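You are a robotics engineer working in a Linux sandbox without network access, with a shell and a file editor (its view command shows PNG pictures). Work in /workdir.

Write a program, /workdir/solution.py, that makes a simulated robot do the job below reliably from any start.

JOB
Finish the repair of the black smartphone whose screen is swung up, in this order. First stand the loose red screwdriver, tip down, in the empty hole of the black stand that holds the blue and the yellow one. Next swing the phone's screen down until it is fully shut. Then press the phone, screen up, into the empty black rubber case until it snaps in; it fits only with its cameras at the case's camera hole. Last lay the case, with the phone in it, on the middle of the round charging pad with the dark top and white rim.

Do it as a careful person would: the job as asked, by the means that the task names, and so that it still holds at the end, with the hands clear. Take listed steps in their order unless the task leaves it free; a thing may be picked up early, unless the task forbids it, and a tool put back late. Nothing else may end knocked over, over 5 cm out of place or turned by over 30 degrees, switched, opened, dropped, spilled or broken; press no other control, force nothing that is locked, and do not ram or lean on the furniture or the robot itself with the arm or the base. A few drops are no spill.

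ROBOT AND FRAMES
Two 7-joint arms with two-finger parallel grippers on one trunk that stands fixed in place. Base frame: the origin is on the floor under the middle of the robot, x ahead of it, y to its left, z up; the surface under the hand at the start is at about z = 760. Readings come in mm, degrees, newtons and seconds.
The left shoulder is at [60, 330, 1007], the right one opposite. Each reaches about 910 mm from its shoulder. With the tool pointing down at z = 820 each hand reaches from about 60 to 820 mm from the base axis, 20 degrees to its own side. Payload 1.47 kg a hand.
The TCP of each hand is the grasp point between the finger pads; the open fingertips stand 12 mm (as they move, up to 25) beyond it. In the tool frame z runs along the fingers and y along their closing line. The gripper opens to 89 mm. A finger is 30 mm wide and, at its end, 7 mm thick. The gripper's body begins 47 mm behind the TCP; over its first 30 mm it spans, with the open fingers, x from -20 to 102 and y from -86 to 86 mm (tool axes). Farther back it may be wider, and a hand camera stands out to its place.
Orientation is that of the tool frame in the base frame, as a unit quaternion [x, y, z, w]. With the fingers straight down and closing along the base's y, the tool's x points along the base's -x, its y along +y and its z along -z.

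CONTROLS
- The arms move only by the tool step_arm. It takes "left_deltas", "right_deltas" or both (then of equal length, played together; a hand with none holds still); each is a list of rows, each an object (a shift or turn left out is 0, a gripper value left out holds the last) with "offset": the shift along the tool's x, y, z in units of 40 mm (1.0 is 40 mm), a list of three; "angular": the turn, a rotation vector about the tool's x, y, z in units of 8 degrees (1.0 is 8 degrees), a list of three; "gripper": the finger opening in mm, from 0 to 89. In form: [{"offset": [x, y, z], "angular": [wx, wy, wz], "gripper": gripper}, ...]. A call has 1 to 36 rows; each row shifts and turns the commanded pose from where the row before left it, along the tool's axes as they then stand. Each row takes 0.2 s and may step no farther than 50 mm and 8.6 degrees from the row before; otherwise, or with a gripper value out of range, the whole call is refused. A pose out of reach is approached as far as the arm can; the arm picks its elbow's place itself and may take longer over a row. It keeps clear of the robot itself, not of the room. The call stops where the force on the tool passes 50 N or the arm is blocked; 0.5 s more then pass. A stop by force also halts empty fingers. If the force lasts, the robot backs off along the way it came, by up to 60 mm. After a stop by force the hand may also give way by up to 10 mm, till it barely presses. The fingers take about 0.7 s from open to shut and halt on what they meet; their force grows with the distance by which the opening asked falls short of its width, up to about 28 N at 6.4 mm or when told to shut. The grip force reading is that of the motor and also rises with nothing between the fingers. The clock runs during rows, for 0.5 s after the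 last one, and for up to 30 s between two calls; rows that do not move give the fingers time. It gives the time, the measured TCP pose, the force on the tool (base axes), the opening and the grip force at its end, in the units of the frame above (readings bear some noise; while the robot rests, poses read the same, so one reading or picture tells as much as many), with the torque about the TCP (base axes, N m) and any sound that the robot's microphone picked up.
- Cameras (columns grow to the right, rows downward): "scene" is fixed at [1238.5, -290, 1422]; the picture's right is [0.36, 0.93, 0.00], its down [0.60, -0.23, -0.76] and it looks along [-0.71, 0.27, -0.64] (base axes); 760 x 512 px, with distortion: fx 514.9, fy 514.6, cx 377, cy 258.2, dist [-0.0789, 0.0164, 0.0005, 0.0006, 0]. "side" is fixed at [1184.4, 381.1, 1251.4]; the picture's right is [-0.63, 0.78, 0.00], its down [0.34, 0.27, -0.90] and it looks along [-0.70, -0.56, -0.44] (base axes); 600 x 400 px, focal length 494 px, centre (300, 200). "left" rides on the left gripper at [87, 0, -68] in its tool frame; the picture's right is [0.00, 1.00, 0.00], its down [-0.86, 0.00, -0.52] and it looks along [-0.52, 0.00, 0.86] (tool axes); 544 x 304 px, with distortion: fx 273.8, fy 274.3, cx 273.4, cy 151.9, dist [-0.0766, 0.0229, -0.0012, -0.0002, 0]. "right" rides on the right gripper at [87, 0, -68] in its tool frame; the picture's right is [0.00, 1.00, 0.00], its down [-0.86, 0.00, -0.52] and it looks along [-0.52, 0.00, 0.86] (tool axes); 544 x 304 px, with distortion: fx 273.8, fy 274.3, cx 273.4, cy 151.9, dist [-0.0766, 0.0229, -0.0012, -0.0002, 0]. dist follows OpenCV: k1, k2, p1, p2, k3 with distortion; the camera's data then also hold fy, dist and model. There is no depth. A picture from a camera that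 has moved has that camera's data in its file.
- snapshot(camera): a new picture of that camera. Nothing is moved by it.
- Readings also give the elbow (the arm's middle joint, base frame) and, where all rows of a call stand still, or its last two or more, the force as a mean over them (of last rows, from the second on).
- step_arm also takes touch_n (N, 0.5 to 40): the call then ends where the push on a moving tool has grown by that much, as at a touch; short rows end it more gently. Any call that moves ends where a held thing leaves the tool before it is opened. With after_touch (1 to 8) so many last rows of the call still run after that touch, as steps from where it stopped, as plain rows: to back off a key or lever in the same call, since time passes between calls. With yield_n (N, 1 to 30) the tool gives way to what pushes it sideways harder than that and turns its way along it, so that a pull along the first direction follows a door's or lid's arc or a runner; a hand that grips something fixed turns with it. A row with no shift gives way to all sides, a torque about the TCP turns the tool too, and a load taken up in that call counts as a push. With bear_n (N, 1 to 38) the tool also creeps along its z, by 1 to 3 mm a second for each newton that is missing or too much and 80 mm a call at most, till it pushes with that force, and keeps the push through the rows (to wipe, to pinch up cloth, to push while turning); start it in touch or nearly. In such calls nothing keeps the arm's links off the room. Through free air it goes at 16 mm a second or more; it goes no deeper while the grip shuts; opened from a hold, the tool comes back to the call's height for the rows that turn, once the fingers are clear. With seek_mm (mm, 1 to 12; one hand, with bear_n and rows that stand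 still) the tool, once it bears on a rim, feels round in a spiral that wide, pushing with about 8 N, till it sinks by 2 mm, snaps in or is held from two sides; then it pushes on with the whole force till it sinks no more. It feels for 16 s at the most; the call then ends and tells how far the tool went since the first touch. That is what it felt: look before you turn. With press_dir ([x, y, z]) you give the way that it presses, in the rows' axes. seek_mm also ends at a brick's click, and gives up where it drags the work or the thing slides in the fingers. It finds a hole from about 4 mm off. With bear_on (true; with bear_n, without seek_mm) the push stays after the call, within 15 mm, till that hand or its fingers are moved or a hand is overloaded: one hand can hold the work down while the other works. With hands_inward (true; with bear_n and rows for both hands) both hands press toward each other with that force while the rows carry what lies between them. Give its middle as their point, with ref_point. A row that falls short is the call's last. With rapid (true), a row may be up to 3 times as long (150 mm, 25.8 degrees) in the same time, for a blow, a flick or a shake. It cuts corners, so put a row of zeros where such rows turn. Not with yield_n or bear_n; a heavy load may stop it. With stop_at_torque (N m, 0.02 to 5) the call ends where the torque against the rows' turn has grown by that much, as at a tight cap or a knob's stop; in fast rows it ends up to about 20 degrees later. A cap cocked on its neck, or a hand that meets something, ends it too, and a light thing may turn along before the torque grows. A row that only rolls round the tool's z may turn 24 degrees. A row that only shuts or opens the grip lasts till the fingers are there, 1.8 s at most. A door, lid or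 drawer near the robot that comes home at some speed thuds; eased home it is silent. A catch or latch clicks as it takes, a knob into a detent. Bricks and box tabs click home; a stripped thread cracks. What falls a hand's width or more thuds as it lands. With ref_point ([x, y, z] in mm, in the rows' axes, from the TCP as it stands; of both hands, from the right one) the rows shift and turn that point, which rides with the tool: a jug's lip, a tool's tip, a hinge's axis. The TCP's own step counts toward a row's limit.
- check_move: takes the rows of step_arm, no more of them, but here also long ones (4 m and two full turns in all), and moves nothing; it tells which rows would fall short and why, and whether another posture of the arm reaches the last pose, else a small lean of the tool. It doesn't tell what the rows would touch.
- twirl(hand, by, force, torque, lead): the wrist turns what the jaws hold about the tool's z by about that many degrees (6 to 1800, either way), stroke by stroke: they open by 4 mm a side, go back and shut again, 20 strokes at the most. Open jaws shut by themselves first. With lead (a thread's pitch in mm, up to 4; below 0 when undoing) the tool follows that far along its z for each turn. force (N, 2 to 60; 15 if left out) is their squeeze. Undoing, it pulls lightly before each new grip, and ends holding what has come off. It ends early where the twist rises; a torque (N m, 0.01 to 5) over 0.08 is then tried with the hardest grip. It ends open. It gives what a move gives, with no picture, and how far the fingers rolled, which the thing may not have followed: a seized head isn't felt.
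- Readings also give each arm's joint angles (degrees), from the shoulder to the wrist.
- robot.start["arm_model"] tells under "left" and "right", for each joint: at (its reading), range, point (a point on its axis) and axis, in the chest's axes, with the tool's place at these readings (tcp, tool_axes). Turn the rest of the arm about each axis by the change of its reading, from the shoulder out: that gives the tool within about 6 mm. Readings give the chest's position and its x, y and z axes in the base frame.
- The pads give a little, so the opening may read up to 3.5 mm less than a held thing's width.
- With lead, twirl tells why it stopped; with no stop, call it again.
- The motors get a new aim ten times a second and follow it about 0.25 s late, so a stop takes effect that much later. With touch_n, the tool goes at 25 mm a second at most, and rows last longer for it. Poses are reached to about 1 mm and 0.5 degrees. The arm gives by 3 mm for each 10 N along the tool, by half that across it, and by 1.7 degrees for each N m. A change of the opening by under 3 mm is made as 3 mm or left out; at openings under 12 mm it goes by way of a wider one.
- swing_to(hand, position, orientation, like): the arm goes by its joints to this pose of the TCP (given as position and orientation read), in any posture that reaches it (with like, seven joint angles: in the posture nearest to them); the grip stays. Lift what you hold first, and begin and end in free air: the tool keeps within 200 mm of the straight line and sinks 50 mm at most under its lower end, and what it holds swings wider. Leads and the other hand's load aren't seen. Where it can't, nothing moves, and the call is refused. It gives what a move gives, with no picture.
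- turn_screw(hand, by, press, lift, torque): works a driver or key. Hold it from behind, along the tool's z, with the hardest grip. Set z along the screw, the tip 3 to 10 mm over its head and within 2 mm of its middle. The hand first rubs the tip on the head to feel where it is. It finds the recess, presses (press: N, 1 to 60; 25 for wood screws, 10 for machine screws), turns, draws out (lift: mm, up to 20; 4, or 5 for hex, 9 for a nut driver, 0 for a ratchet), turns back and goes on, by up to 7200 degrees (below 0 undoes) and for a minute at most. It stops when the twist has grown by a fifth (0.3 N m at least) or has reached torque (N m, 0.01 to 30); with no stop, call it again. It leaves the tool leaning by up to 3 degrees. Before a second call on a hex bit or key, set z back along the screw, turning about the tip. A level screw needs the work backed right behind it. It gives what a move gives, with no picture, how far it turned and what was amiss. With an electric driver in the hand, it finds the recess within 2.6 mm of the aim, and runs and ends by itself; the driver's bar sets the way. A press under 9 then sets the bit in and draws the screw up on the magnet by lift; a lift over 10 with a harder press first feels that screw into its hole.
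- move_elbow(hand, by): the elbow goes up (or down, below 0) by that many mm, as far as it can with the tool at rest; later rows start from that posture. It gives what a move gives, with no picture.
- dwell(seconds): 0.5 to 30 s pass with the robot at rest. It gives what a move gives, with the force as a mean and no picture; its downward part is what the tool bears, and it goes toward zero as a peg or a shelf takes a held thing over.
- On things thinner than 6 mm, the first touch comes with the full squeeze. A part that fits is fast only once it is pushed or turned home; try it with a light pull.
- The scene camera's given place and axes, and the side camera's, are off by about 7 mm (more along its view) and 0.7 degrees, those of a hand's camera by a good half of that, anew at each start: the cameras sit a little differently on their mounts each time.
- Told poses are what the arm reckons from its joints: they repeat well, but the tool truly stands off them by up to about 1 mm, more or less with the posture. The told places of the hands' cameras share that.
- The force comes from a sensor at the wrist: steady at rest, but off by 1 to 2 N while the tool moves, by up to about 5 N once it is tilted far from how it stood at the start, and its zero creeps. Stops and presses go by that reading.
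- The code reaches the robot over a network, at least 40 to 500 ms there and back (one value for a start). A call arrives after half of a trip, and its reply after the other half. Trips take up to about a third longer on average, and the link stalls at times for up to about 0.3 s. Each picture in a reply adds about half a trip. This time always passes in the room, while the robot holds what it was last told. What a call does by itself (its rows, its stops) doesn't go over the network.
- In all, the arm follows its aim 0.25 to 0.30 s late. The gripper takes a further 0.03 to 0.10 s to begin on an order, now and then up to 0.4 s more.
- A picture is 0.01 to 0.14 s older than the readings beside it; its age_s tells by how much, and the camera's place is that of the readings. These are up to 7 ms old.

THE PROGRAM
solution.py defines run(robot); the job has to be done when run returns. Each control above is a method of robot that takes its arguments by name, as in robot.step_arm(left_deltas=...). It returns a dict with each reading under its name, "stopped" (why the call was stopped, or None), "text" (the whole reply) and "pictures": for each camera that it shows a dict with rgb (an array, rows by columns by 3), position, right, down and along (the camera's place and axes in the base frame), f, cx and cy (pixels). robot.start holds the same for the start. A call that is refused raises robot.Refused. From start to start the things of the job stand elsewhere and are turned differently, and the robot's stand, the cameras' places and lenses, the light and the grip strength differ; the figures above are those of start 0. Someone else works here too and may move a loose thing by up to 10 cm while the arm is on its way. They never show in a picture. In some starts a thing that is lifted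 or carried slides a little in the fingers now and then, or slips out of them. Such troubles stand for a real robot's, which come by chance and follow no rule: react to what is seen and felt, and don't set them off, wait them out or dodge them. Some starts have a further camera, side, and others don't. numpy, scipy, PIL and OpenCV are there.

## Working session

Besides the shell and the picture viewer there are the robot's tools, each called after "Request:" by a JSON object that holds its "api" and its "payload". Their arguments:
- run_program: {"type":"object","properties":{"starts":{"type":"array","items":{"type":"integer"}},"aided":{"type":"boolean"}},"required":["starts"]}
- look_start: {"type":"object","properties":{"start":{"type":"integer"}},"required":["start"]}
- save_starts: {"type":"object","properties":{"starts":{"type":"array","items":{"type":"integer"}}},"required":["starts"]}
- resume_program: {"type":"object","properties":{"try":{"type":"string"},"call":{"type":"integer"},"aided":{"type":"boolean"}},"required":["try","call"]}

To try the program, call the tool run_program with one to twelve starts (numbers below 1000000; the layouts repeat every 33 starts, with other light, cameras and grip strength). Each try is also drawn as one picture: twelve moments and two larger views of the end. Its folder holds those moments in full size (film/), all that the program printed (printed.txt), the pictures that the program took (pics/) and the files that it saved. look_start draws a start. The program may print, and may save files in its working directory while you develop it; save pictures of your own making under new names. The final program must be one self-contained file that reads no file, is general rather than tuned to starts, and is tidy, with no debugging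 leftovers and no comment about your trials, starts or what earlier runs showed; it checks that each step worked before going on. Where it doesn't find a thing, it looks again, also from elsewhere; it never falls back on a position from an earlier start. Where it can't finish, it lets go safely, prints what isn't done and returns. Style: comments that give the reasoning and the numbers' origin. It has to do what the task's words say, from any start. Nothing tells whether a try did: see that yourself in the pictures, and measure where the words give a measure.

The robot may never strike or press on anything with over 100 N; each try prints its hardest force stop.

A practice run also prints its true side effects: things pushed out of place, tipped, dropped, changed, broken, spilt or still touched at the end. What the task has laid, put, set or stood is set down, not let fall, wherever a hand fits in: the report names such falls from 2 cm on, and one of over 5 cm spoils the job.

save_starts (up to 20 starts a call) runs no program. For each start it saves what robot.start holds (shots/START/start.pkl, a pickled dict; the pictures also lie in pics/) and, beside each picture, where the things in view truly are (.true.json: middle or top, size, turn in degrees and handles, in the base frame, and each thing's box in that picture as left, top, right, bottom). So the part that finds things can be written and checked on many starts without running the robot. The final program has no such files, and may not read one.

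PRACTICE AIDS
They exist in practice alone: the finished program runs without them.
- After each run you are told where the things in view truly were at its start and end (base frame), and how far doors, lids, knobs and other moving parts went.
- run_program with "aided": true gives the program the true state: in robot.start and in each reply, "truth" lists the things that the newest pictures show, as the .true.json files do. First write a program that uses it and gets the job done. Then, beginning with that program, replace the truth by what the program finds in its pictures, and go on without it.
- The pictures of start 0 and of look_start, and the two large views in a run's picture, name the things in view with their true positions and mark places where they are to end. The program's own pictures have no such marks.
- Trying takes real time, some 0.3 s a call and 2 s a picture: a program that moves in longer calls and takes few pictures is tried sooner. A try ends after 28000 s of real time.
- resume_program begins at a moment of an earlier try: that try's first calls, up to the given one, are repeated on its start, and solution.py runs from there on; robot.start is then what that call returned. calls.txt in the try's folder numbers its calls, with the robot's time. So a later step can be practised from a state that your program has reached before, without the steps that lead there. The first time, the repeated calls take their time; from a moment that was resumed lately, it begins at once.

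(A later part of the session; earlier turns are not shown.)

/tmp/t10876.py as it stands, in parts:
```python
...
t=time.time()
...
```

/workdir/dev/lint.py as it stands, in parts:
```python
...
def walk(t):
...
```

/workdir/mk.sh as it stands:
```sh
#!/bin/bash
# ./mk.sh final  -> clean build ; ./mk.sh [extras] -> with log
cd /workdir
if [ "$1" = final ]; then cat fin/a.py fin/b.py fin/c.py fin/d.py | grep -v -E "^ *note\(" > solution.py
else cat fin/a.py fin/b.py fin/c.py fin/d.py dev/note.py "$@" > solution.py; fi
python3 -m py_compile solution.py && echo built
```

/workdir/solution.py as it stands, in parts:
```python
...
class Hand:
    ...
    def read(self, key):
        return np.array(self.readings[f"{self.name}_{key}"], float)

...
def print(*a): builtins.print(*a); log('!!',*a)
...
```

Request:
{"api": "run_program", "payload": {"starts": [319,320,322,323,324,325,326,327,328,329,330,331], "aided": true}}

```text
start 319: the program ran to its end; ended at 435 s after 181 calls; force stops 0; side effects: none; picture: runs/077_start319/film.png
truly, at the start (base frame, mm): red precision screwdriver middle [608.0, 241.0, 766.0], turned -135.0 degrees; front driver stand hole top [440.0, -143.0, 764.0], turned -135.0 degrees; phone screen middle [565.0, 88.0, 804.0], turned to 95.0 degrees (shut 0.0, open 115.0); black phone case middle [367.0, -11.0, 765.0], turned 103.0 degrees; charging pad top [640.0, -182.0, 770.0], turned 0.0 degrees; blue precision screwdriver middle [463.0, -163.0, 819.0], turned -135.0 degrees; yellow precision screwdriver middle [483.0, -182.0, 819.0], turned -135.0 degrees; black driver stand middle [460.0, -163.0, 781.0], turned -135.0 degrees; black speaker module middle [525.0, -51.0, 772.0], turned 163.0 degrees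; red phone battery middle [521.0, -49.0, 768.0], turned -139.0 degrees; opened phone middle [528.0, -56.0, 767.0], turned -139.0 degrees; grey loudspeaker middle [544.0, -120.0, 763.0], turned -135.0 degrees; flat screen pouch middle [529.0, -56.0, 762.0], turned -134.0 degrees; clear zip bag middle [564.0, -127.0, 765.0], its own corners [[518.0, -73.0, 774.0], [494.0, -143.0, 768.0], [611.0, -181.0, 761.0], [635.0, -111.0, 762.0]], 100% lying open; black sub board middle [579.0, -98.0, 762.0], turned -135.0 degrees; grey earpiece flex middle [596.0, -115.0, 762.0], turned -135.0 degrees
truly, at the end (base frame, mm): red precision screwdriver middle [440.0, -147.0, 819.0], turned 2.0 degrees; front driver stand hole top [440.0, -143.0, 764.0], turned -135.0 degrees; phone screen middle [641.0, -181.0, 778.0], turned to -0.0 degrees (shut 0.0, open 115.0); black phone case middle [641.0, -181.0, 775.0], turned -162.0 degrees; charging pad top [640.0, -182.0, 770.0], turned 0.0 degrees; yellow precision screwdriver middle [483.0, -182.0, 819.0], turned -135.0 degrees; blue precision screwdriver middle [463.0, -163.0, 819.0], turned -135.0 degrees; square processor chip middle [604.0, 569.0, 763.0], turned -127.0 degrees; black driver stand middle [460.0, -163.0, 781.0], turned -135.0 degrees; black memory chip middle [605.0, 600.0, 763.0], turned -104.0 degrees; wireless charging pad plug middle [636.0, -311.0, 772.0], turned -135.0 degrees
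truly, parts that move: phone screen turns from 0 (shut) to 115 (open) degrees: 95 at the start, -0 to 95 on the way, -0 at the end; battery connector turns from 0 (shut) to 45 (open) degrees: 0 at the start, 0 to 0 on the way, 0 at the end; screen connector turns from 0 (shut) to 45 (open) degrees: 0 at the start, 0 to 0 on the way, 0 at the end; right mouse button slides from 0 (shut) to 1 (open) mm: -0 at the start, -0 to -0 on the way, -0 at the end; left mouse button slides from 0 (shut) to 1 (open) mm: -0 at the start, -0 to -0 on the way, -0 at the end; mouse wheel turns from 0 (shut) to 360 (open) degrees: -0 at the start, -0 to -0 on the way, -0 at the end; case side button slides from 0 (shut) to 1 (open) mm: -0 at the start, -0 to -0 on the way, -0 at the end; phone power key slides from 0 (shut) to 1 (open) mm: -0 at the start, -0 to -0 on the way, -0 at the end

start 320: the program ran to its end; ended at 431 s after 191 calls; force stops 0; side effects: none; picture: runs/077_start320/film.png
truly, at the start (base frame, mm): red precision screwdriver middle [608.0, 241.0, 766.0], turned -135.0 degrees; front driver stand hole top [440.0, -143.0, 764.0], turned -135.0 degrees; phone screen middle [565.0, 88.0, 804.0], turned to 95.0 degrees (shut 0.0, open 115.0); black phone case middle [380.0, -6.0, 765.0], turned 136.0 degrees; charging pad top [611.0, -207.0, 770.0], turned 134.0 degrees; blue precision screwdriver middle [463.0, -163.0, 819.0], turned -135.0 degrees; yellow precision screwdriver middle [483.0, -183.0, 819.0], turned -135.0 degrees; black driver stand middle [460.0, -163.0, 781.0], turned -135.0 degrees; clear zip bag middle [530.0, -160.0, 776.0], its own corners [[491.0, -110.0, 779.0], [485.0, -174.0, 772.0], [582.0, -192.0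, 760.0], [571.0, -160.0, 805.0]], 65% lying open; grey loudspeaker middle [544.0, -120.0, 763.0], turned -136.0 degrees; wireless charging pad cord middle [590.0, -215.0, 790.0]; case side button middle [374.0, -53.0, 765.0], slid to -0.0 (shut 0.0, open 1.0); black speaker module middle [525.0, -53.0, 772.0], turned 164.0 degrees; red phone battery middle [521.0, -51.0, 768.0], turned -138.0 degrees; opened phone middle [528.0, -59.0, 767.0], turned -138.0 degrees; flat screen pouch middle [529.0, -56.0, 762.0], turned -134.0 degrees
truly, at the end (base frame, mm): red precision screwdriver middle [440.0, -140.0, 819.0], turned 12.0 degrees; front driver stand hole top [440.0, -143.0, 764.0], turned -135.0 degrees; phone screen middle [611.0, -208.0, 778.0], turned to -0.0 degrees (shut 0.0, open 115.0); black phone case middle [611.0, -208.0, 775.0], turned 31.0 degrees; charging pad top [611.0, -207.0, 770.0], turned 134.0 degrees; yellow precision screwdriver middle [483.0, -183.0, 819.0], turned -135.0 degrees; blue precision screwdriver middle [463.0, -163.0, 819.0], turned -135.0 degrees; black driver stand middle [460.0, -163.0, 781.0], turned -135.0 degrees; wireless charging pad plug middle [636.0, -311.0, 772.0], turned -135.0 degrees
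truly, parts that move: phone screen turns from 0 (shut) to 115 (open) degrees: 95 at the start, -0 to 95 on the way, -0 at the end; case side button slides from 0 (shut) to 1 (open) mm: -0 at the start, -0 to -0 on the way, -0 at the end; screen connector turns from 0 (shut) to 45 (open) degrees: 0 at the start, 0 to 0 on the way, 0 at the end; battery connector turns from 0 (shut) to 45 (open) degrees: 0 at the start, 0 to 0 on the way, 0 at the end; right mouse button slides from 0 (shut) to 1 (open) mm: -0 at the start, -0 to -0 on the way, -0 at the end; left mouse button slides from 0 (shut) to 1 (open) mm: -0 at the start, -0 to -0 on the way, -0 at the end; mouse wheel turns from 0 (shut) to 360 (open) degrees: -0 at the start, -0 to -0 on the way, -0 at the end; phone power key slides from 0 (shut) to 1 (open) mm: -0 at the start, -0 to -0 on the way, -0 at the end
Trying to stand the red screwdriver in its hole: the red screwdriver is not where it was.
Trying to press the phone into its case: the shut phone slipped out of the fingers.

start 322: the program ran to its end; ended at 370 s after 183 calls; force stops 0; side effects: none; picture: runs/077_start322/film.png
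truly, at the start (base frame, mm): red precision screwdriver middle [608.0, 241.0, 766.0], turned -135.0 degrees; front driver stand hole top [440.0, -143.0, 764.0], turned -135.0 degrees; phone screen middle [565.0, 88.0, 804.0], turned to 95.0 degrees (shut 0.0, open 115.0); black phone case middle [421.0, 30.0, 765.0], turned -46.0 degrees; charging pad top [637.0, -187.0, 770.0], turned 125.0 degrees; blue precision screwdriver middle [463.0, -163.0, 819.0], turned -135.0 degrees; yellow precision screwdriver middle [483.0, -182.0, 819.0], turned -135.0 degrees; black driver stand middle [460.0, -163.0, 781.0], turned -135.0 degrees; case side button middle [430.0, 77.0, 765.0], slid to -0.0 (shut 0.0, open 1.0); grey loudspeaker middle [544.0, -120.0, 763.0], turned -135.0 degrees; black speaker module middle [525.0, -51.0, 772.0], turned 163.0 degrees; black phone battery middle [535.0, 122.0, 763.0], turned -143.0 degrees; clear zip bag middle [565.0, -127.0, 766.0], its own corners [[519.0, -72.0, 774.0], [494.0, -141.0, 769.0], [611.0, -183.0, 761.0], [624.0, -119.0, 775.0]], 100% lying open; red phone battery middle [521.0, -49.0, 768.0], turned -139.0 degrees; opened phone middle [528.0, -56.0, 767.0], turned -139.0 degrees; wireless charging pad cord middle [606.0, -209.0, 785.0]
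truly, at the end (base frame, mm): red precision screwdriver middle [439.0, -141.0, 819.0], turned -2.0 degrees; front driver stand hole top [440.0, -143.0, 764.0], turned -135.0 degrees; phone screen middle [637.0, -197.0, 778.0], turned to -0.0 degrees (shut 0.0, open 115.0); black phone case middle [637.0, -197.0, 775.0], turned 54.0 degrees; charging pad top [637.0, -187.0, 770.0], turned 125.0 degrees; yellow precision screwdriver middle [483.0, -182.0, 819.0], turned -135.0 degrees; blue precision screwdriver middle [463.0, -163.0, 819.0], turned -135.0 degrees; black driver stand middle [460.0, -163.0, 781.0], turned -135.0 degrees; wireless charging pad plug middle [636.0, -311.0, 772.0], turned -135.0 degrees
truly, parts that move: phone screen turns from 0 (shut) to 115 (open) degrees: 95 at the start, -0 to 95 on the way, -0 at the end; case side button slides from 0 (shut) to 1 (open) mm: -0 at the start, -0 to -0 on the way, -0 at the end; battery connector turns from 0 (shut) to 45 (open) degrees: 0 at the start, 0 to 0 on the way, 0 at the end; screen connector turns from 0 (shut) to 45 (open) degrees: 0 at the start, 0 to 0 on the way, 0 at the end; right mouse button slides from 0 (shut) to 1 (open) mm: -0 at the start, -0 to -0 on the way, -0 at the end; alcohol pump dish slides from 0 (shut) to 6 (open) mm: -0 at the start, -0 to -0 on the way, -0 at the end; fifth organiser lid turns from 0 (shut) to 120 (open) degrees: -0 at the start, -0 to -0 on the way, -0 at the end; phone power key slides from 0 (shut) to 1 (open) mm: -0 at the start, -0 to -0 on the way, -0 at the end

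start 323: the program ran to its end; ended at 506 s after 248 calls; force stops 0; side effects: none; picture: runs/077_start323/film.png
truly, at the start (base frame, mm): red precision screwdriver middle [608.0, 240.0, 766.0], turned -135.0 degrees; front driver stand hole top [440.0, -143.0, 764.0], turned -135.0 degrees; phone screen middle [565.0, 87.0, 804.0], turned to 95.0 degrees (shut 0.0, open 115.0); black phone case middle [347.0, -26.0, 765.0], turned 117.0 degrees; charging pad top [640.0, -182.0, 770.0], turned -11.0 degrees; blue precision screwdriver middle [463.0, -163.0, 819.0], turned -135.0 degrees; yellow precision screwdriver middle [483.0, -182.0, 819.0], turned -135.0 degrees; black driver stand middle [460.0, -163.0, 781.0], turned -135.0 degrees; black speaker module middle [525.0, -51.0, 772.0], turned 163.0 degrees; red phone battery middle [521.0, -49.0, 768.0], turned -139.0 degrees; grey loudspeaker middle [544.0, -120.0, 763.0], turned -135.0 degrees; opened phone middle [528.0, -57.0, 767.0], turned -139.0 degrees; flat screen pouch middle [529.0, -56.0, 762.0], turned -134.0 degrees; clear zip bag middle [564.0, -127.0, 765.0], its own corners [[517.0, -74.0, 774.0], [494.0, -143.0, 768.0], [611.0, -182.0, 761.0], [634.0, -111.0, 762.0]], 100% lying open; black sub board middle [579.0, -98.0, 762.0], turned -135.0 degrees; grey earpiece flex middle [596.0, -115.0, 762.0], turned -135.0 degrees
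truly, at the end (base frame, mm): red precision screwdriver middle [437.0, -144.0, 819.0], turned -7.0 degrees; front driver stand hole top [439.0, -144.0, 764.0], turned -134.0 degrees; phone screen middle [642.0, -182.0, 778.0], turned to -0.0 degrees (shut 0.0, open 115.0); black phone case middle [642.0, -182.0, 775.0], turned -162.0 degrees; charging pad top [640.0, -182.0, 770.0], turned -11.0 degrees; yellow precision screwdriver middle [482.0, -182.0, 819.0], turned -134.0 degrees; blue precision screwdriver middle [462.0, -163.0, 819.0], turned -134.0 degrees; black driver stand middle [459.0, -163.0, 781.0], turned -134.0 degrees; wireless charging pad plug middle [636.0, -311.0, 772.0], turned -135.0 degrees
truly, parts that move: phone screen turns from 0 (shut) to 115 (open) degrees: 95 at the start, -0 to 95 on the way, -0 at the end; screen connector turns from 0 (shut) to 45 (open) degrees: 0 at the start, 0 to 0 on the way, 0 at the end; battery connector turns from 0 (shut) to 45 (open) degrees: 0 at the start, 0 to 0 on the way, 0 at the end; right mouse button slides from 0 (shut) to 1 (open) mm: -0 at the start, -0 to -0 on the way, -0 at the end; left mouse button slides from 0 (shut) to 1 (open) mm: -0 at the start, -0 to -0 on the way, -0 at the end; mouse wheel turns from 0 (shut) to 360 (open) degrees: -0 at the start, -0 to -0 on the way, -0 at the end; case side button slides from 0 (shut) to 1 (open) mm: -0 at the start, -0 to -0 on the way, -0 at the end; phone power key slides from 0 (shut) to 1 (open) mm: -0 at the start, -0 to -0 on the way, -0 at the end
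Trying to stand the red screwdriver in its hole: the red screwdriver slipped out of the fingers.
Trying to press the phone into its case: the shut phone slipped out of the fingers.

start 324: the program ran to its end; ended at 397 s after 166 calls; force stops 0; side effects: none; picture: runs/077_start324/film.png
truly, at the start (base frame, mm): red precision screwdriver middle [608.0, 240.0, 766.0], turned -135.0 degrees; front driver stand hole top [440.0, -143.0, 764.0], turned -135.0 degrees; phone screen middle [565.0, 87.0, 804.0], turned to 95.0 degrees (shut 0.0, open 115.0); black phone case middle [389.0, 30.0, 765.0], turned 49.0 degrees; charging pad top [640.0, -184.0, 770.0], turned 135.0 degrees; blue precision screwdriver middle [463.0, -163.0, 819.0], turned -135.0 degrees; yellow precision screwdriver middle [483.0, -182.0, 819.0], turned -135.0 degrees; black driver stand middle [460.0, -163.0, 781.0], turned -135.0 degrees; black speaker module middle [525.0, -51.0, 772.0], turned 163.0 degrees; grey loudspeaker middle [544.0, -120.0, 763.0], turned -135.0 degrees; red phone battery middle [521.0, -49.0, 768.0], turned -139.0 degrees; opened phone middle [528.0, -57.0, 767.0], turned -139.0 degrees; clear zip bag middle [562.0, -131.0, 765.0], its own corners [[514.0, -78.0, 774.0], [492.0, -148.0, 767.0], [610.0, -185.0, 761.0], [632.0, -114.0, 762.0]], 100% lying open; flat screen pouch middle [529.0, -56.0, 762.0], turned -134.0 degrees; black sub board middle [579.0, -98.0, 762.0], turned -135.0 degrees; wireless charging pad cord middle [601.0, -210.0, 781.0]
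truly, at the end (base frame, mm): red precision screwdriver middle [440.0, -140.0, 819.0], turned -1.0 degrees; front driver stand hole top [440.0, -143.0, 764.0], turned -135.0 degrees; phone screen middle [647.0, -185.0, 778.0], turned to -0.0 degrees (shut 0.0, open 115.0); black phone case middle [647.0, -185.0, 775.0], turned 84.0 degrees; charging pad top [640.0, -184.0, 770.0], turned 135.0 degrees; yellow precision screwdriver middle [483.0, -182.0, 819.0], turned -135.0 degrees; blue precision screwdriver middle [463.0, -163.0, 819.0], turned -135.0 degrees; black driver stand middle [460.0, -163.0, 781.0], turned -135.0 degrees; wireless charging pad plug middle [636.0, -311.0, 772.0], turned -135.0 degrees
truly, parts that move: phone screen turns from 0 (shut) to 115 (open) degrees: 95 at the start, -0 to 95 on the way, -0 at the end; battery connector turns from 0 (shut) to 45 (open) degrees: 0 at the start, 0 to 0 on the way, 0 at the end; screen connector turns from 0 (shut) to 45 (open) degrees: 0 at the start, 0 to 0 on the way, 0 at the end; right mouse button slides from 0 (shut) to 1 (open) mm: -0 at the start, -0 to -0 on the way, -0 at the end; left mouse button slides from 0 (shut) to 1 (open) mm: -0 at the start, -0 to -0 on the way, -0 at the end; mouse wheel turns from 0 (shut) to 360 (open) degrees: -0 at the start, -0 to -0 on the way, -0 at the end; case side button slides from 0 (shut) to 1 (open) mm: -0 at the start, -0 to -0 on the way, -0 at the end; phone power key slides from 0 (shut) to 1 (open) mm: -0 at the start, -0 to -0 on the way, -0 at the end

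start 325: the program ran to its end; ended at 312 s after 159 calls; force stops 0; side effects: none; picture: runs/077_start325/film.png
truly, at the start (base frame, mm): red precision screwdriver middle [260.0, 550.0, 766.0], turned -90.0 degrees; front driver stand hole top [412.0, 160.0, 764.0], turned -90.0 degrees; phone screen middle [338.0, 411.0, 804.0], turned to 95.0 degrees (shut 0.0, open 115.0); black phone case middle [300.0, 205.0, 765.0], turned -83.0 degrees; charging pad top [581.0, 274.0, 770.0], turned 38.0 degrees; blue precision screwdriver middle [442.0, 162.0, 819.0], turned -90.0 degrees; yellow precision screwdriver middle [470.0, 162.0, 819.0], turned -90.0 degrees; screen connector middle [320.0, 422.0, 764.0], turned to 0.0 degrees (shut 0.0, open 45.0); black phone battery middle [292.0, 415.0, 763.0], turned -98.0 degrees; black smartphone middle [300.0, 416.0, 763.0], turned -98.0 degrees; battery connector middle [317.0, 400.0, 764.0], turned to 0.0 degrees (shut 0.0, open 45.0); black driver stand middle [440.0, 160.0, 781.0], turned -90.0 degrees; masking tape piece middle [438.0, 452.0, 777.0], turned -90.0 degrees; masking tape piece middle [438.0, 474.0, 777.0], turned -90.0 degrees; silver bubble pouch middle [414.0, 463.0, 761.0], turned -88.0 degrees; taped screen pouch middle [439.0, 460.0, 773.0], turned -89.0 degrees
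truly, at the end (base frame, mm): red precision screwdriver middle [415.0, 162.0, 819.0], turned 115.0 degrees; front driver stand hole top [412.0, 160.0, 764.0], turned -90.0 degrees; phone screen middle [580.0, 274.0, 778.0], turned to -0.0 degrees (shut 0.0, open 115.0); black phone case middle [580.0, 274.0, 775.0], turned -109.0 degrees; charging pad top [581.0, 274.0, 770.0], turned 38.0 degrees; masking tape piece middle [438.0, 452.0, 777.0], turned -90.0 degrees; masking tape piece middle [438.0, 474.0, 777.0], turned -90.0 degrees; masking tape piece middle [451.0, 448.0, 777.0], turned -90.0 degrees; taped screen pouch middle [439.0, 460.0, 773.0], turned -89.0 degrees; navy screen pouch middle [430.0, 464.0, 766.0], turned -88.0 degrees; silver bubble pouch middle [414.0, 463.0, 761.0], turned -88.0 degrees; brown flex cable middle [470.0, 357.0, 762.0], turned -90.0 degrees; black button flex middle [506.0, 440.0, 762.0], turned -90.0 degrees; black speaker module middle [408.0, 285.0, 772.0], turned -152.0 degrees; tan flex cable middle [509.0, 430.0, 762.0], turned -90.0 degrees; red phone battery middle [403.0, 284.0, 768.0], turned -94.0 degrees
truly, parts that move: phone screen turns from 0 (shut) to 115 (open) degrees: 95 at the start, -0 to 95 on the way, -0 at the end; screen connector turns from 0 (shut) to 45 (open) degrees: 0 at the start, 0 to 0 on the way, 0 at the end; battery connector turns from 0 (shut) to 45 (open) degrees: 0 at the start, 0 to 0 on the way, 0 at the end; case side button slides from 0 (shut) to 1 (open) mm: -0 at the start, -0 to -0 on the way, -0 at the end; right mouse button slides from 0 (shut) to 1 (open) mm: -0 at the start, -0 to -0 on the way, -0 at the end; left mouse button slides from 0 (shut) to 1 (open) mm: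 -0 at the start, -0 to -0 on the way, -0 at the end; mouse wheel turns from 0 (shut) to 360 (open) degrees: -0 at the start, -0 to -0 on the way, -0 at the end; phone power key slides from 0 (shut) to 1 (open) mm: -0 at the start, -0 to -0 on the way, -0 at the end

start 326: the program ran to its end; ended at 607 s after 318 calls; force stops 0; side effects: none; picture: runs/077_start326/film.png
truly, at the start (base frame, mm): red precision screwdriver middle [608.0, 241.0, 766.0], turned -135.0 degrees; front driver stand hole top [440.0, -143.0, 764.0], turned -135.0 degrees; phone screen middle [565.0, 88.0, 804.0], turned to 95.0 degrees (shut 0.0, open 115.0); black phone case middle [365.0, -23.0, 765.0], turned -65.0 degrees; charging pad top [639.0, -184.0, 770.0], turned 36.0 degrees; blue precision screwdriver middle [463.0, -163.0, 819.0], turned -135.0 degrees; yellow precision screwdriver middle [483.0, -182.0, 819.0], turned -135.0 degrees; black driver stand middle [460.0, -163.0, 781.0], turned -135.0 degrees; grey loudspeaker middle [544.0, -120.0, 763.0], turned -135.0 degrees; black speaker module middle [525.0, -51.0, 772.0], turned 163.0 degrees; red phone battery middle [521.0, -49.0, 768.0], turned -139.0 degrees; opened phone middle [528.0, -56.0, 767.0], turned -139.0 degrees; clear zip bag middle [566.0, -126.0, 766.0], its own corners [[521.0, -71.0, 775.0], [495.0, -140.0, 770.0], [610.0, -182.0, 761.0], [624.0, -118.0, 774.0]], 100% lying open; flat screen pouch middle [529.0, -56.0, 762.0], turned -134.0 degrees; black sub board middle [579.0, -98.0, 762.0], turned -135.0 degrees; grey earpiece flex middle [596.0, -115.0, 762.0], turned -135.0 degrees
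truly, at the end (base frame, mm): red precision screwdriver middle [444.0, -144.0, 819.0], turned -36.0 degrees; front driver stand hole top [440.0, -143.0, 764.0], turned -135.0 degrees; phone screen middle [630.0, -180.0, 779.0], turned to -0.0 degrees (shut 0.0, open 115.0); black phone case middle [630.0, -180.0, 775.0], turned 72.0 degrees; charging pad top [641.0, -183.0, 770.0], turned 31.0 degrees; yellow precision screwdriver middle [483.0, -182.0, 819.0], turned -135.0 degrees; blue precision screwdriver middle [463.0, -163.0, 819.0], turned -135.0 degrees; black driver stand middle [460.0, -163.0, 781.0], turned -135.0 degrees; wireless charging pad plug middle [636.0, -311.0, 772.0], turned -135.0 degrees
truly, parts that move: phone screen turns from 0 (shut) to 115 (open) degrees: 95 at the start, -0 to 95 on the way, -0 at the end; screen connector turns from 0 (shut) to 45 (open) degrees: 0 at the start, 0 to 0 on the way, 0 at the end; battery connector turns from 0 (shut) to 45 (open) degrees: 0 at the start, 0 to 0 on the way, 0 at the end; right mouse button slides from 0 (shut) to 1 (open) mm: -0 at the start, -0 to -0 on the way, -0 at the end; left mouse button slides from 0 (shut) to 1 (open) mm: -0 at the start, -0 to -0 on the way, -0 at the end; mouse wheel turns from 0 (shut) to 360 (open) degrees: -0 at the start, -0 to -0 on the way, -0 at the end; case side button slides from 0 (shut) to 1 (open) mm: -0 at the start, -0 to -0 on the way, -0 at the end; phone power key slides from 0 (shut) to 1 (open) mm: -0 at the start, -0 to -0 on the way, -0 at the end
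Trying to stand the red screwdriver in its hole: the red screwdriver is not where it was.
Trying to press the phone into its case: the shut phone slipped out of the fingers.
Trying to press the phone into its case: the shut phone slipped out of the fingers.
Trying to press the phone into its case: the fingers shut to 55 mm, not on the shut phone.

start 327: the program ran to its end; ended at 383 s after 195 calls; force stops 0; side effects: none; picture: runs/077_start327/film.png
truly, at the start (base frame, mm): red precision screwdriver middle [573.0, 205.0, 766.0], turned -135.0 degrees; front driver stand hole top [404.0, -178.0, 764.0], turned -135.0 degrees; phone screen middle [530.0, 52.0, 804.0], turned to 95.0 degrees (shut 0.0, open 115.0); black phone case middle [355.0, -30.0, 765.0], turned 30.0 degrees; charging pad top [603.0, -219.0, 770.0], turned 35.0 degrees; blue precision screwdriver middle [427.0, -198.0, 819.0], turned -135.0 degrees; yellow precision screwdriver middle [447.0, -218.0, 819.0], turned -135.0 degrees; black phone battery middle [500.0, 87.0, 763.0], turned -143.0 degrees; black smartphone middle [507.0, 82.0, 763.0], turned -143.0 degrees; battery connector middle [507.0, 59.0, 764.0], turned to 0.0 degrees (shut 0.0, open 45.0); screen connector middle [524.0, 72.0, 764.0], turned to 0.0 degrees (shut 0.0, open 45.0); black driver stand middle [424.0, -198.0, 781.0], turned -135.0 degrees; black speaker module middle [490.0, -87.0, 772.0], turned 163.0 degrees; red phone battery middle [486.0, -84.0, 768.0], turned -139.0 degrees; opened phone middle [493.0, -92.0, 767.0], turned -139.0 degrees; flat screen pouch middle [494.0, -91.0, 762.0], turned -134.0 degrees
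truly, at the end (base frame, mm): red precision screwdriver middle [409.0, -178.0, 819.0], turned 64.0 degrees; front driver stand hole top [404.0, -178.0, 764.0], turned -135.0 degrees; phone screen middle [598.0, -219.0, 779.0], turned to -0.0 degrees (shut 0.0, open 115.0); black phone case middle [598.0, -219.0, 775.0], turned 72.0 degrees; charging pad top [609.0, -219.0, 770.0], turned 26.0 degrees; yellow precision screwdriver middle [447.0, -218.0, 819.0], turned -135.0 degrees; blue precision screwdriver middle [427.0, -198.0, 819.0], turned -135.0 degrees; black driver stand middle [424.0, -198.0, 781.0], turned -135.0 degrees; wireless charging pad plug middle [601.0, -346.0, 772.0], turned -135.0 degrees
truly, parts that move: phone screen turns from 0 (shut) to 115 (open) degrees: 95 at the start, -0 to 95 on the way, -0 at the end; battery connector turns from 0 (shut) to 45 (open) degrees: 0 at the start, 0 to 0 on the way, 0 at the end; screen connector turns from 0 (shut) to 45 (open) degrees: 0 at the start, 0 to 0 on the way, 0 at the end; right mouse button slides from 0 (shut) to 1 (open) mm: -0 at the start, -0 to -0 on the way, -0 at the end; left mouse button slides from 0 (shut) to 1 (open) mm: -0 at the start, -0 to -0 on the way, -0 at the end; case side button slides from 0 (shut) to 1 (open) mm: -0 at the start, -0 to -0 on the way, -0 at the end; alcohol pump dish slides from 0 (shut) to 6 (open) mm: -0 at the start, -0 to -0 on the way, -0 at the end; fifth organiser lid turns from 0 (shut) to 120 (open) degrees: -0 at the start, -0 to -0 on the way, -0 at the end

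start 328: the program ran to its end; ended at 378 s after 165 calls; force stops 0; side effects: none; picture: runs/077_start328/film.png
truly, at the start (base frame, mm): red precision screwdriver middle [573.0, 205.0, 766.0], turned -135.0 degrees; front driver stand hole top [404.0, -178.0, 764.0], turned -135.0 degrees; phone screen middle [530.0, 52.0, 804.0], turned to 95.0 degrees (shut 0.0, open 115.0); black phone case middle [387.0, -46.0, 765.0], turned -141.0 degrees; charging pad top [605.0, -217.0, 770.0], turned -154.0 degrees; blue precision screwdriver middle [428.0, -198.0, 819.0], turned -135.0 degrees; yellow precision screwdriver middle [447.0, -218.0, 819.0], turned -135.0 degrees; black driver stand middle [424.0, -198.0, 781.0], turned -135.0 degrees; black phone battery middle [500.0, 87.0, 763.0], turned -143.0 degrees; black smartphone middle [507.0, 82.0, 763.0], turned -143.0 degrees; battery connector middle [507.0, 59.0, 764.0], turned to 0.0 degrees (shut 0.0, open 45.0); screen connector middle [524.0, 72.0, 764.0], turned to 0.0 degrees (shut 0.0, open 45.0); wireless charging pad cord middle [542.0, -275.0, 785.0]; grey loudspeaker middle [509.0, -155.0, 763.0], turned -135.0 degrees; clear zip bag middle [529.0, -163.0, 765.0], its own corners [[482.0, -109.0, 774.0], [459.0, -179.0, 768.0], [576.0, -217.0, 761.0], [599.0, -147.0, 763.0]], 100% lying open; black speaker module middle [490.0, -87.0, 772.0], turned 163.0 degrees
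truly, at the end (base frame, mm): red precision screwdriver middle [404.0, -180.0, 819.0], turned 70.0 degrees; front driver stand hole top [404.0, -178.0, 764.0], turned -135.0 degrees; phone screen middle [604.0, -218.0, 778.0], turned to -0.0 degrees (shut 0.0, open 115.0); black phone case middle [604.0, -218.0, 775.0], turned -150.0 degrees; charging pad top [605.0, -217.0, 770.0], turned -154.0 degrees; yellow precision screwdriver middle [447.0, -218.0, 819.0], turned -135.0 degrees; blue precision screwdriver middle [427.0, -198.0, 819.0], turned -135.0 degrees; wireless charging pad cord middle [542.0, -275.0, 784.0]; black driver stand middle [424.0, -198.0, 781.0], turned -135.0 degrees; wireless charging pad plug middle [601.0, -346.0, 772.0], turned -135.0 degrees; salmon soldering mat middle [546.0, 620.0, 761.0], turned -135.0 degrees
truly, parts that move: phone screen turns from 0 (shut) to 115 (open) degrees: 95 at the start, -0 to 95 on the way, -0 at the end; battery connector turns from 0 (shut) to 45 (open) degrees: 0 at the start, 0 to 0 on the way, 0 at the end; screen connector turns from 0 (shut) to 45 (open) degrees: 0 at the start, 0 to 0 on the way, 0 at the end; case side button slides from 0 (shut) to 1 (open) mm: -0 at the start, -0 to -0 on the way, -0 at the end; right mouse button slides from 0 (shut) to 1 (open) mm: -0 at the start, -0 to -0 on the way, -0 at the end; left mouse button slides from 0 (shut) to 1 (open) mm: -0 at the start, -0 to -0 on the way, -0 at the end; mouse wheel turns from 0 (shut) to 360 (open) degrees: -0 at the start, -0 to -0 on the way, -0 at the end; phone power key slides from 0 (shut) to 1 (open) mm: -0 at the start, -0 to -0 on the way, -0 at the end

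start 329: the program ran to its end; ended at 355 s after 163 calls; force stops 0; side effects: none; picture: runs/077_start329/film.png
truly, at the start (base frame, mm): red precision screwdriver middle [608.0, 241.0, 766.0], turned -135.0 degrees; front driver stand hole top [440.0, -143.0, 764.0], turned -135.0 degrees; phone screen middle [565.0, 88.0, 804.0], turned to 95.0 degrees (shut 0.0, open 115.0); black phone case middle [385.0, 13.0, 765.0], turned 0.0 degrees; charging pad top [640.0, -182.0, 770.0], turned 180.0 degrees; blue precision screwdriver middle [463.0, -163.0, 819.0], turned -135.0 degrees; yellow precision screwdriver middle [483.0, -182.0, 819.0], turned -135.0 degrees; black driver stand middle [460.0, -163.0, 781.0], turned -135.0 degrees; black speaker module middle [525.0, -51.0, 772.0], turned 163.0 degrees; red phone battery middle [521.0, -49.0, 768.0], turned -139.0 degrees; grey loudspeaker middle [544.0, -120.0, 763.0], turned -135.0 degrees; opened phone middle [528.0, -56.0, 767.0], turned -139.0 degrees; flat screen pouch middle [529.0, -56.0, 762.0], turned -134.0 degrees; clear zip bag middle [565.0, -127.0, 766.0], its own corners [[518.0, -74.0, 774.0], [495.0, -144.0, 769.0], [612.0, -182.0, 761.0], [634.0, -111.0, 764.0]], 100% lying open; wireless charging pad cord middle [582.0, -225.0, 784.0]; black sub board middle [579.0, -98.0, 762.0], turned -135.0 degrees
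truly, at the end (base frame, mm): red precision screwdriver middle [441.0, -140.0, 819.0], turned 0.0 degrees; front driver stand hole top [440.0, -143.0, 764.0], turned -135.0 degrees; phone screen middle [641.0, -180.0, 778.0], turned to -0.0 degrees (shut 0.0, open 115.0); black phone case middle [641.0, -180.0, 775.0], turned 72.0 degrees; charging pad top [640.0, -182.0, 770.0], turned 180.0 degrees; yellow precision screwdriver middle [483.0, -182.0, 819.0], turned -135.0 degrees; blue precision screwdriver middle [463.0, -163.0, 819.0], turned -135.0 degrees; black driver stand middle [460.0, -163.0, 781.0], turned -135.0 degrees; wireless charging pad plug middle [636.0, -311.0, 772.0], turned -135.0 degrees; wireless charging pad cord middle [582.0, -225.0, 784.0]
truly, parts that move: phone screen turns from 0 (shut) to 115 (open) degrees: 95 at the start, -0 to 95 on the way, -0 at the end; screen connector turns from 0 (shut) to 45 (open) degrees: 0 at the start, 0 to 0 on the way, 0 at the end; battery connector turns from 0 (shut) to 45 (open) degrees: 0 at the start, 0 to 0 on the way, 0 at the end; right mouse button slides from 0 (shut) to 1 (open) mm: -0 at the start, -0 to -0 on the way, -0 at the end; case side button slides from 0 (shut) to 1 (open) mm: -0 at the start, -0 to -0 on the way, -0 at the end; alcohol pump dish slides from 0 (shut) to 6 (open) mm: -0 at the start, -0 to -0 on the way, -0 at the end; fifth organiser lid turns from 0 (shut) to 120 (open) degrees: -0 at the start, -0 to -0 on the way, -0 at the end

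start 330: the program ran to its end; ended at 352 s after 174 calls; force stops 0; side effects: none; picture: runs/077_start330/film.png
truly, at the start (base frame, mm): red precision screwdriver middle [643.0, 205.0, 766.0], turned -135.0 degrees; front driver stand hole top [475.0, -178.0, 764.0], turned -135.0 degrees; phone screen middle [600.0, 52.0, 804.0], turned to 95.0 degrees (shut 0.0, open 115.0); black phone case middle [418.0, -40.0, 765.0], turned -94.0 degrees; charging pad top [676.0, -218.0, 770.0], turned 144.0 degrees; blue precision screwdriver middle [498.0, -198.0, 819.0], turned -135.0 degrees; yellow precision screwdriver middle [518.0, -218.0, 819.0], turned -135.0 degrees; black driver stand middle [495.0, -198.0, 781.0], turned -135.0 degrees; black speaker module middle [560.0, -87.0, 772.0], turned 163.0 degrees; red phone battery middle [557.0, -84.0, 768.0], turned -139.0 degrees; grey loudspeaker middle [579.0, -155.0, 763.0], turned -135.0 degrees; opened phone middle [564.0, -92.0, 767.0], turned -139.0 degrees; flat screen pouch middle [564.0, -91.0, 762.0], turned -134.0 degrees; clear zip bag middle [598.0, -166.0, 765.0], its own corners [[550.0, -114.0, 775.0], [528.0, -184.0, 767.0], [647.0, -219.0, 761.0], [668.0, -148.0, 762.0]], 100% lying open; black sub board middle [614.0, -133.0, 762.0], turned -135.0 degrees; wireless charging pad cord middle [632.0, -247.0, 782.0]
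truly, at the end (base frame, mm): red precision screwdriver middle [475.0, -175.0, 819.0], turned -1.0 degrees; front driver stand hole top [475.0, -178.0, 764.0], turned -135.0 degrees; phone screen middle [676.0, -219.0, 778.0], turned to -0.0 degrees (shut 0.0, open 115.0); black phone case middle [676.0, -219.0, 775.0], turned -90.0 degrees; charging pad top [676.0, -218.0, 770.0], turned 144.0 degrees; yellow precision screwdriver middle [518.0, -218.0, 819.0], turned -135.0 degrees; blue precision screwdriver middle [498.0, -198.0, 819.0], turned -135.0 degrees; black driver stand middle [495.0, -198.0, 781.0], turned -135.0 degrees
truly, parts that move: phone screen turns from 0 (shut) to 115 (open) degrees: 95 at the start, -0 to 95 on the way, -0 at the end; screen connector turns from 0 (shut) to 45 (open) degrees: 0 at the start, 0 to 0 on the way, 0 at the end; battery connector turns from 0 (shut) to 45 (open) degrees: 0 at the start, 0 to 0 on the way, 0 at the end; case side button slides from 0 (shut) to 1 (open) mm: -0 at the start, -0 to -0 on the way, -0 at the end; right mouse button slides from 0 (shut) to 1 (open) mm: -0 at the start, -0 to -0 on the way, -0 at the end; phone power key slides from 0 (shut) to 1 (open) mm: -0 at the start, -0 to -0 on the way, -0 at the end; alcohol pump dish slides from 0 (shut) to 6 (open) mm: -0 at the start, -0 to -0 on the way, -0 at the end; fifth organiser lid turns from 0 (shut) to 120 (open) degrees: -0 at the start, -0 to -0 on the way, -0 at the end

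start 331: the program ran to its end; ended at 333 s after 164 calls; force stops 0; side effects: none; picture: runs/077_start331/film.png
truly, at the start (base frame, mm): red precision screwdriver middle [537.0, 170.0, 766.0], turned -135.0 degrees; front driver stand hole top [369.0, -213.0, 764.0], turned -135.0 degrees; phone screen middle [494.0, 17.0, 804.0], turned to 95.0 degrees (shut 0.0, open 115.0); black phone case middle [288.0, -91.0, 765.0], turned 164.0 degrees; charging pad top [571.0, -250.0, 770.0], turned -116.0 degrees; blue precision screwdriver middle [392.0, -233.0, 819.0], turned -135.0 degrees; yellow precision screwdriver middle [412.0, -253.0, 819.0], turned -135.0 degrees; black driver stand middle [389.0, -233.0, 781.0], turned -135.0 degrees; black speaker module middle [454.0, -122.0, 772.0], turned 163.0 degrees; grey loudspeaker middle [473.0, -191.0, 763.0], turned -135.0 degrees; opened phone middle [458.0, -127.0, 767.0], turned -139.0 degrees; red phone battery middle [451.0, -119.0, 768.0], turned -139.0 degrees; clear zip bag middle [493.0, -198.0, 765.0], its own corners [[445.0, -146.0, 774.0], [423.0, -216.0, 768.0], [542.0, -251.0, 761.0], [563.0, -180.0, 762.0]], 100% lying open; flat screen pouch middle [458.0, -126.0, 762.0], turned -134.0 degrees; black sub board middle [508.0, -169.0, 762.0], turned -135.0 degrees; grey earpiece flex middle [525.0, -186.0, 762.0], turned -135.0 degrees
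truly, at the end (base frame, mm): red precision screwdriver middle [371.0, -212.0, 819.0], turned 70.0 degrees; front driver stand hole top [369.0, -213.0, 764.0], turned -135.0 degrees; phone screen middle [571.0, -250.0, 778.0], turned to -0.0 degrees (shut 0.0, open 115.0); black phone case middle [571.0, -249.0, 775.0], turned -168.0 degrees; charging pad top [571.0, -250.0, 770.0], turned -116.0 degrees; yellow precision screwdriver middle [412.0, -253.0, 819.0], turned -135.0 degrees; blue precision screwdriver middle [392.0, -233.0, 819.0], turned -135.0 degrees; wireless charging pad plug middle [566.0, -382.0, 772.0], turned -135.0 degrees; black driver stand middle [389.0, -233.0, 781.0], turned -135.0 degrees; salmon soldering mat middle [511.0, 585.0, 761.0], turned -135.0 degrees; wireless charging pad cord middle [548.0, -329.0, 770.0]; blue repaired board middle [573.0, 559.0, 764.0], turned -123.0 degrees; battery connector middle [561.0, -271.0, 775.0], turned to 0.0 degrees (shut 0.0, open 45.0); screen connector middle [583.0, -266.0, 775.0], turned to 0.0 degrees (shut 0.0, open 45.0); grey loudspeaker middle [473.0, -191.0, 763.0], turned -135.0 degrees; clear zip bag middle [493.0, -198.0, 765.0], its own corners [[445.0, -146.0, 774.0], [423.0, -216.0, 767.0], [542.0, -251.0, 761.0], [563.0, -180.0, 762.0]], 100% lying open
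truly, parts that move: phone screen turns from 0 (shut) to 115 (open) degrees: 95 at the start, -0 to 95 on the way, -0 at the end; case side button slides from 0 (shut) to 1 (open) mm: -0 at the start, -0 to -0 on the way, -0 at the end; screen connector turns from 0 (shut) to 45 (open) degrees: 0 at the start, 0 to 0 on the way, 0 at the end; battery connector turns from 0 (shut) to 45 (open) degrees: 0 at the start, 0 to 0 on the way, 0 at the end; right mouse button slides from 0 (shut) to 1 (open) mm: -0 at the start, -0 to -0 on the way, -0 at the end; left mouse button slides from 0 (shut) to 1 (open) mm: -0 at the start, -0 to -0 on the way, -0 at the end; alcohol pump dish slides from 0 (shut) to 6 (open) mm: -0 at the start, -0 to -0 on the way, -0 at the end; fifth organiser lid turns from 0 (shut) to 120 (open) degrees: -0 at the start, -0 to -0 on the way, -0 at the end
```

```bash
cd /workdir && ./mk.sh final && cp solution.py old/final_v2.py && md5sum solution.py && wc -l solution.py && awk 'length>120' solution.py | wc -l && grep -n -E "note\(|truth|open\(|pickle|aided" solution.py; python3 - <<'EOF'
import ast,re
s=open('/workdir/solution.py').read(); t=ast.parse(s)
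names=[n.name for n in ast.walk(t) if isinstance(n,(ast.FunctionDef,ast.ClassDef))]+[x.id for n in t.body if isinstance(n,ast.Assign) for tg in n.targets for x in ast.walk(tg) if isinstance(x,ast.Name)]
print('used once:',[n for n in names if len(re.findall(r'\b'+n+r'\b',s))<2])
EOF
```

```text
built
43ed69660c38a8c03c7f5bde5f36aad5  solution.py
1783 solution.py
0
used once: ['__mul__', '__add__']
```

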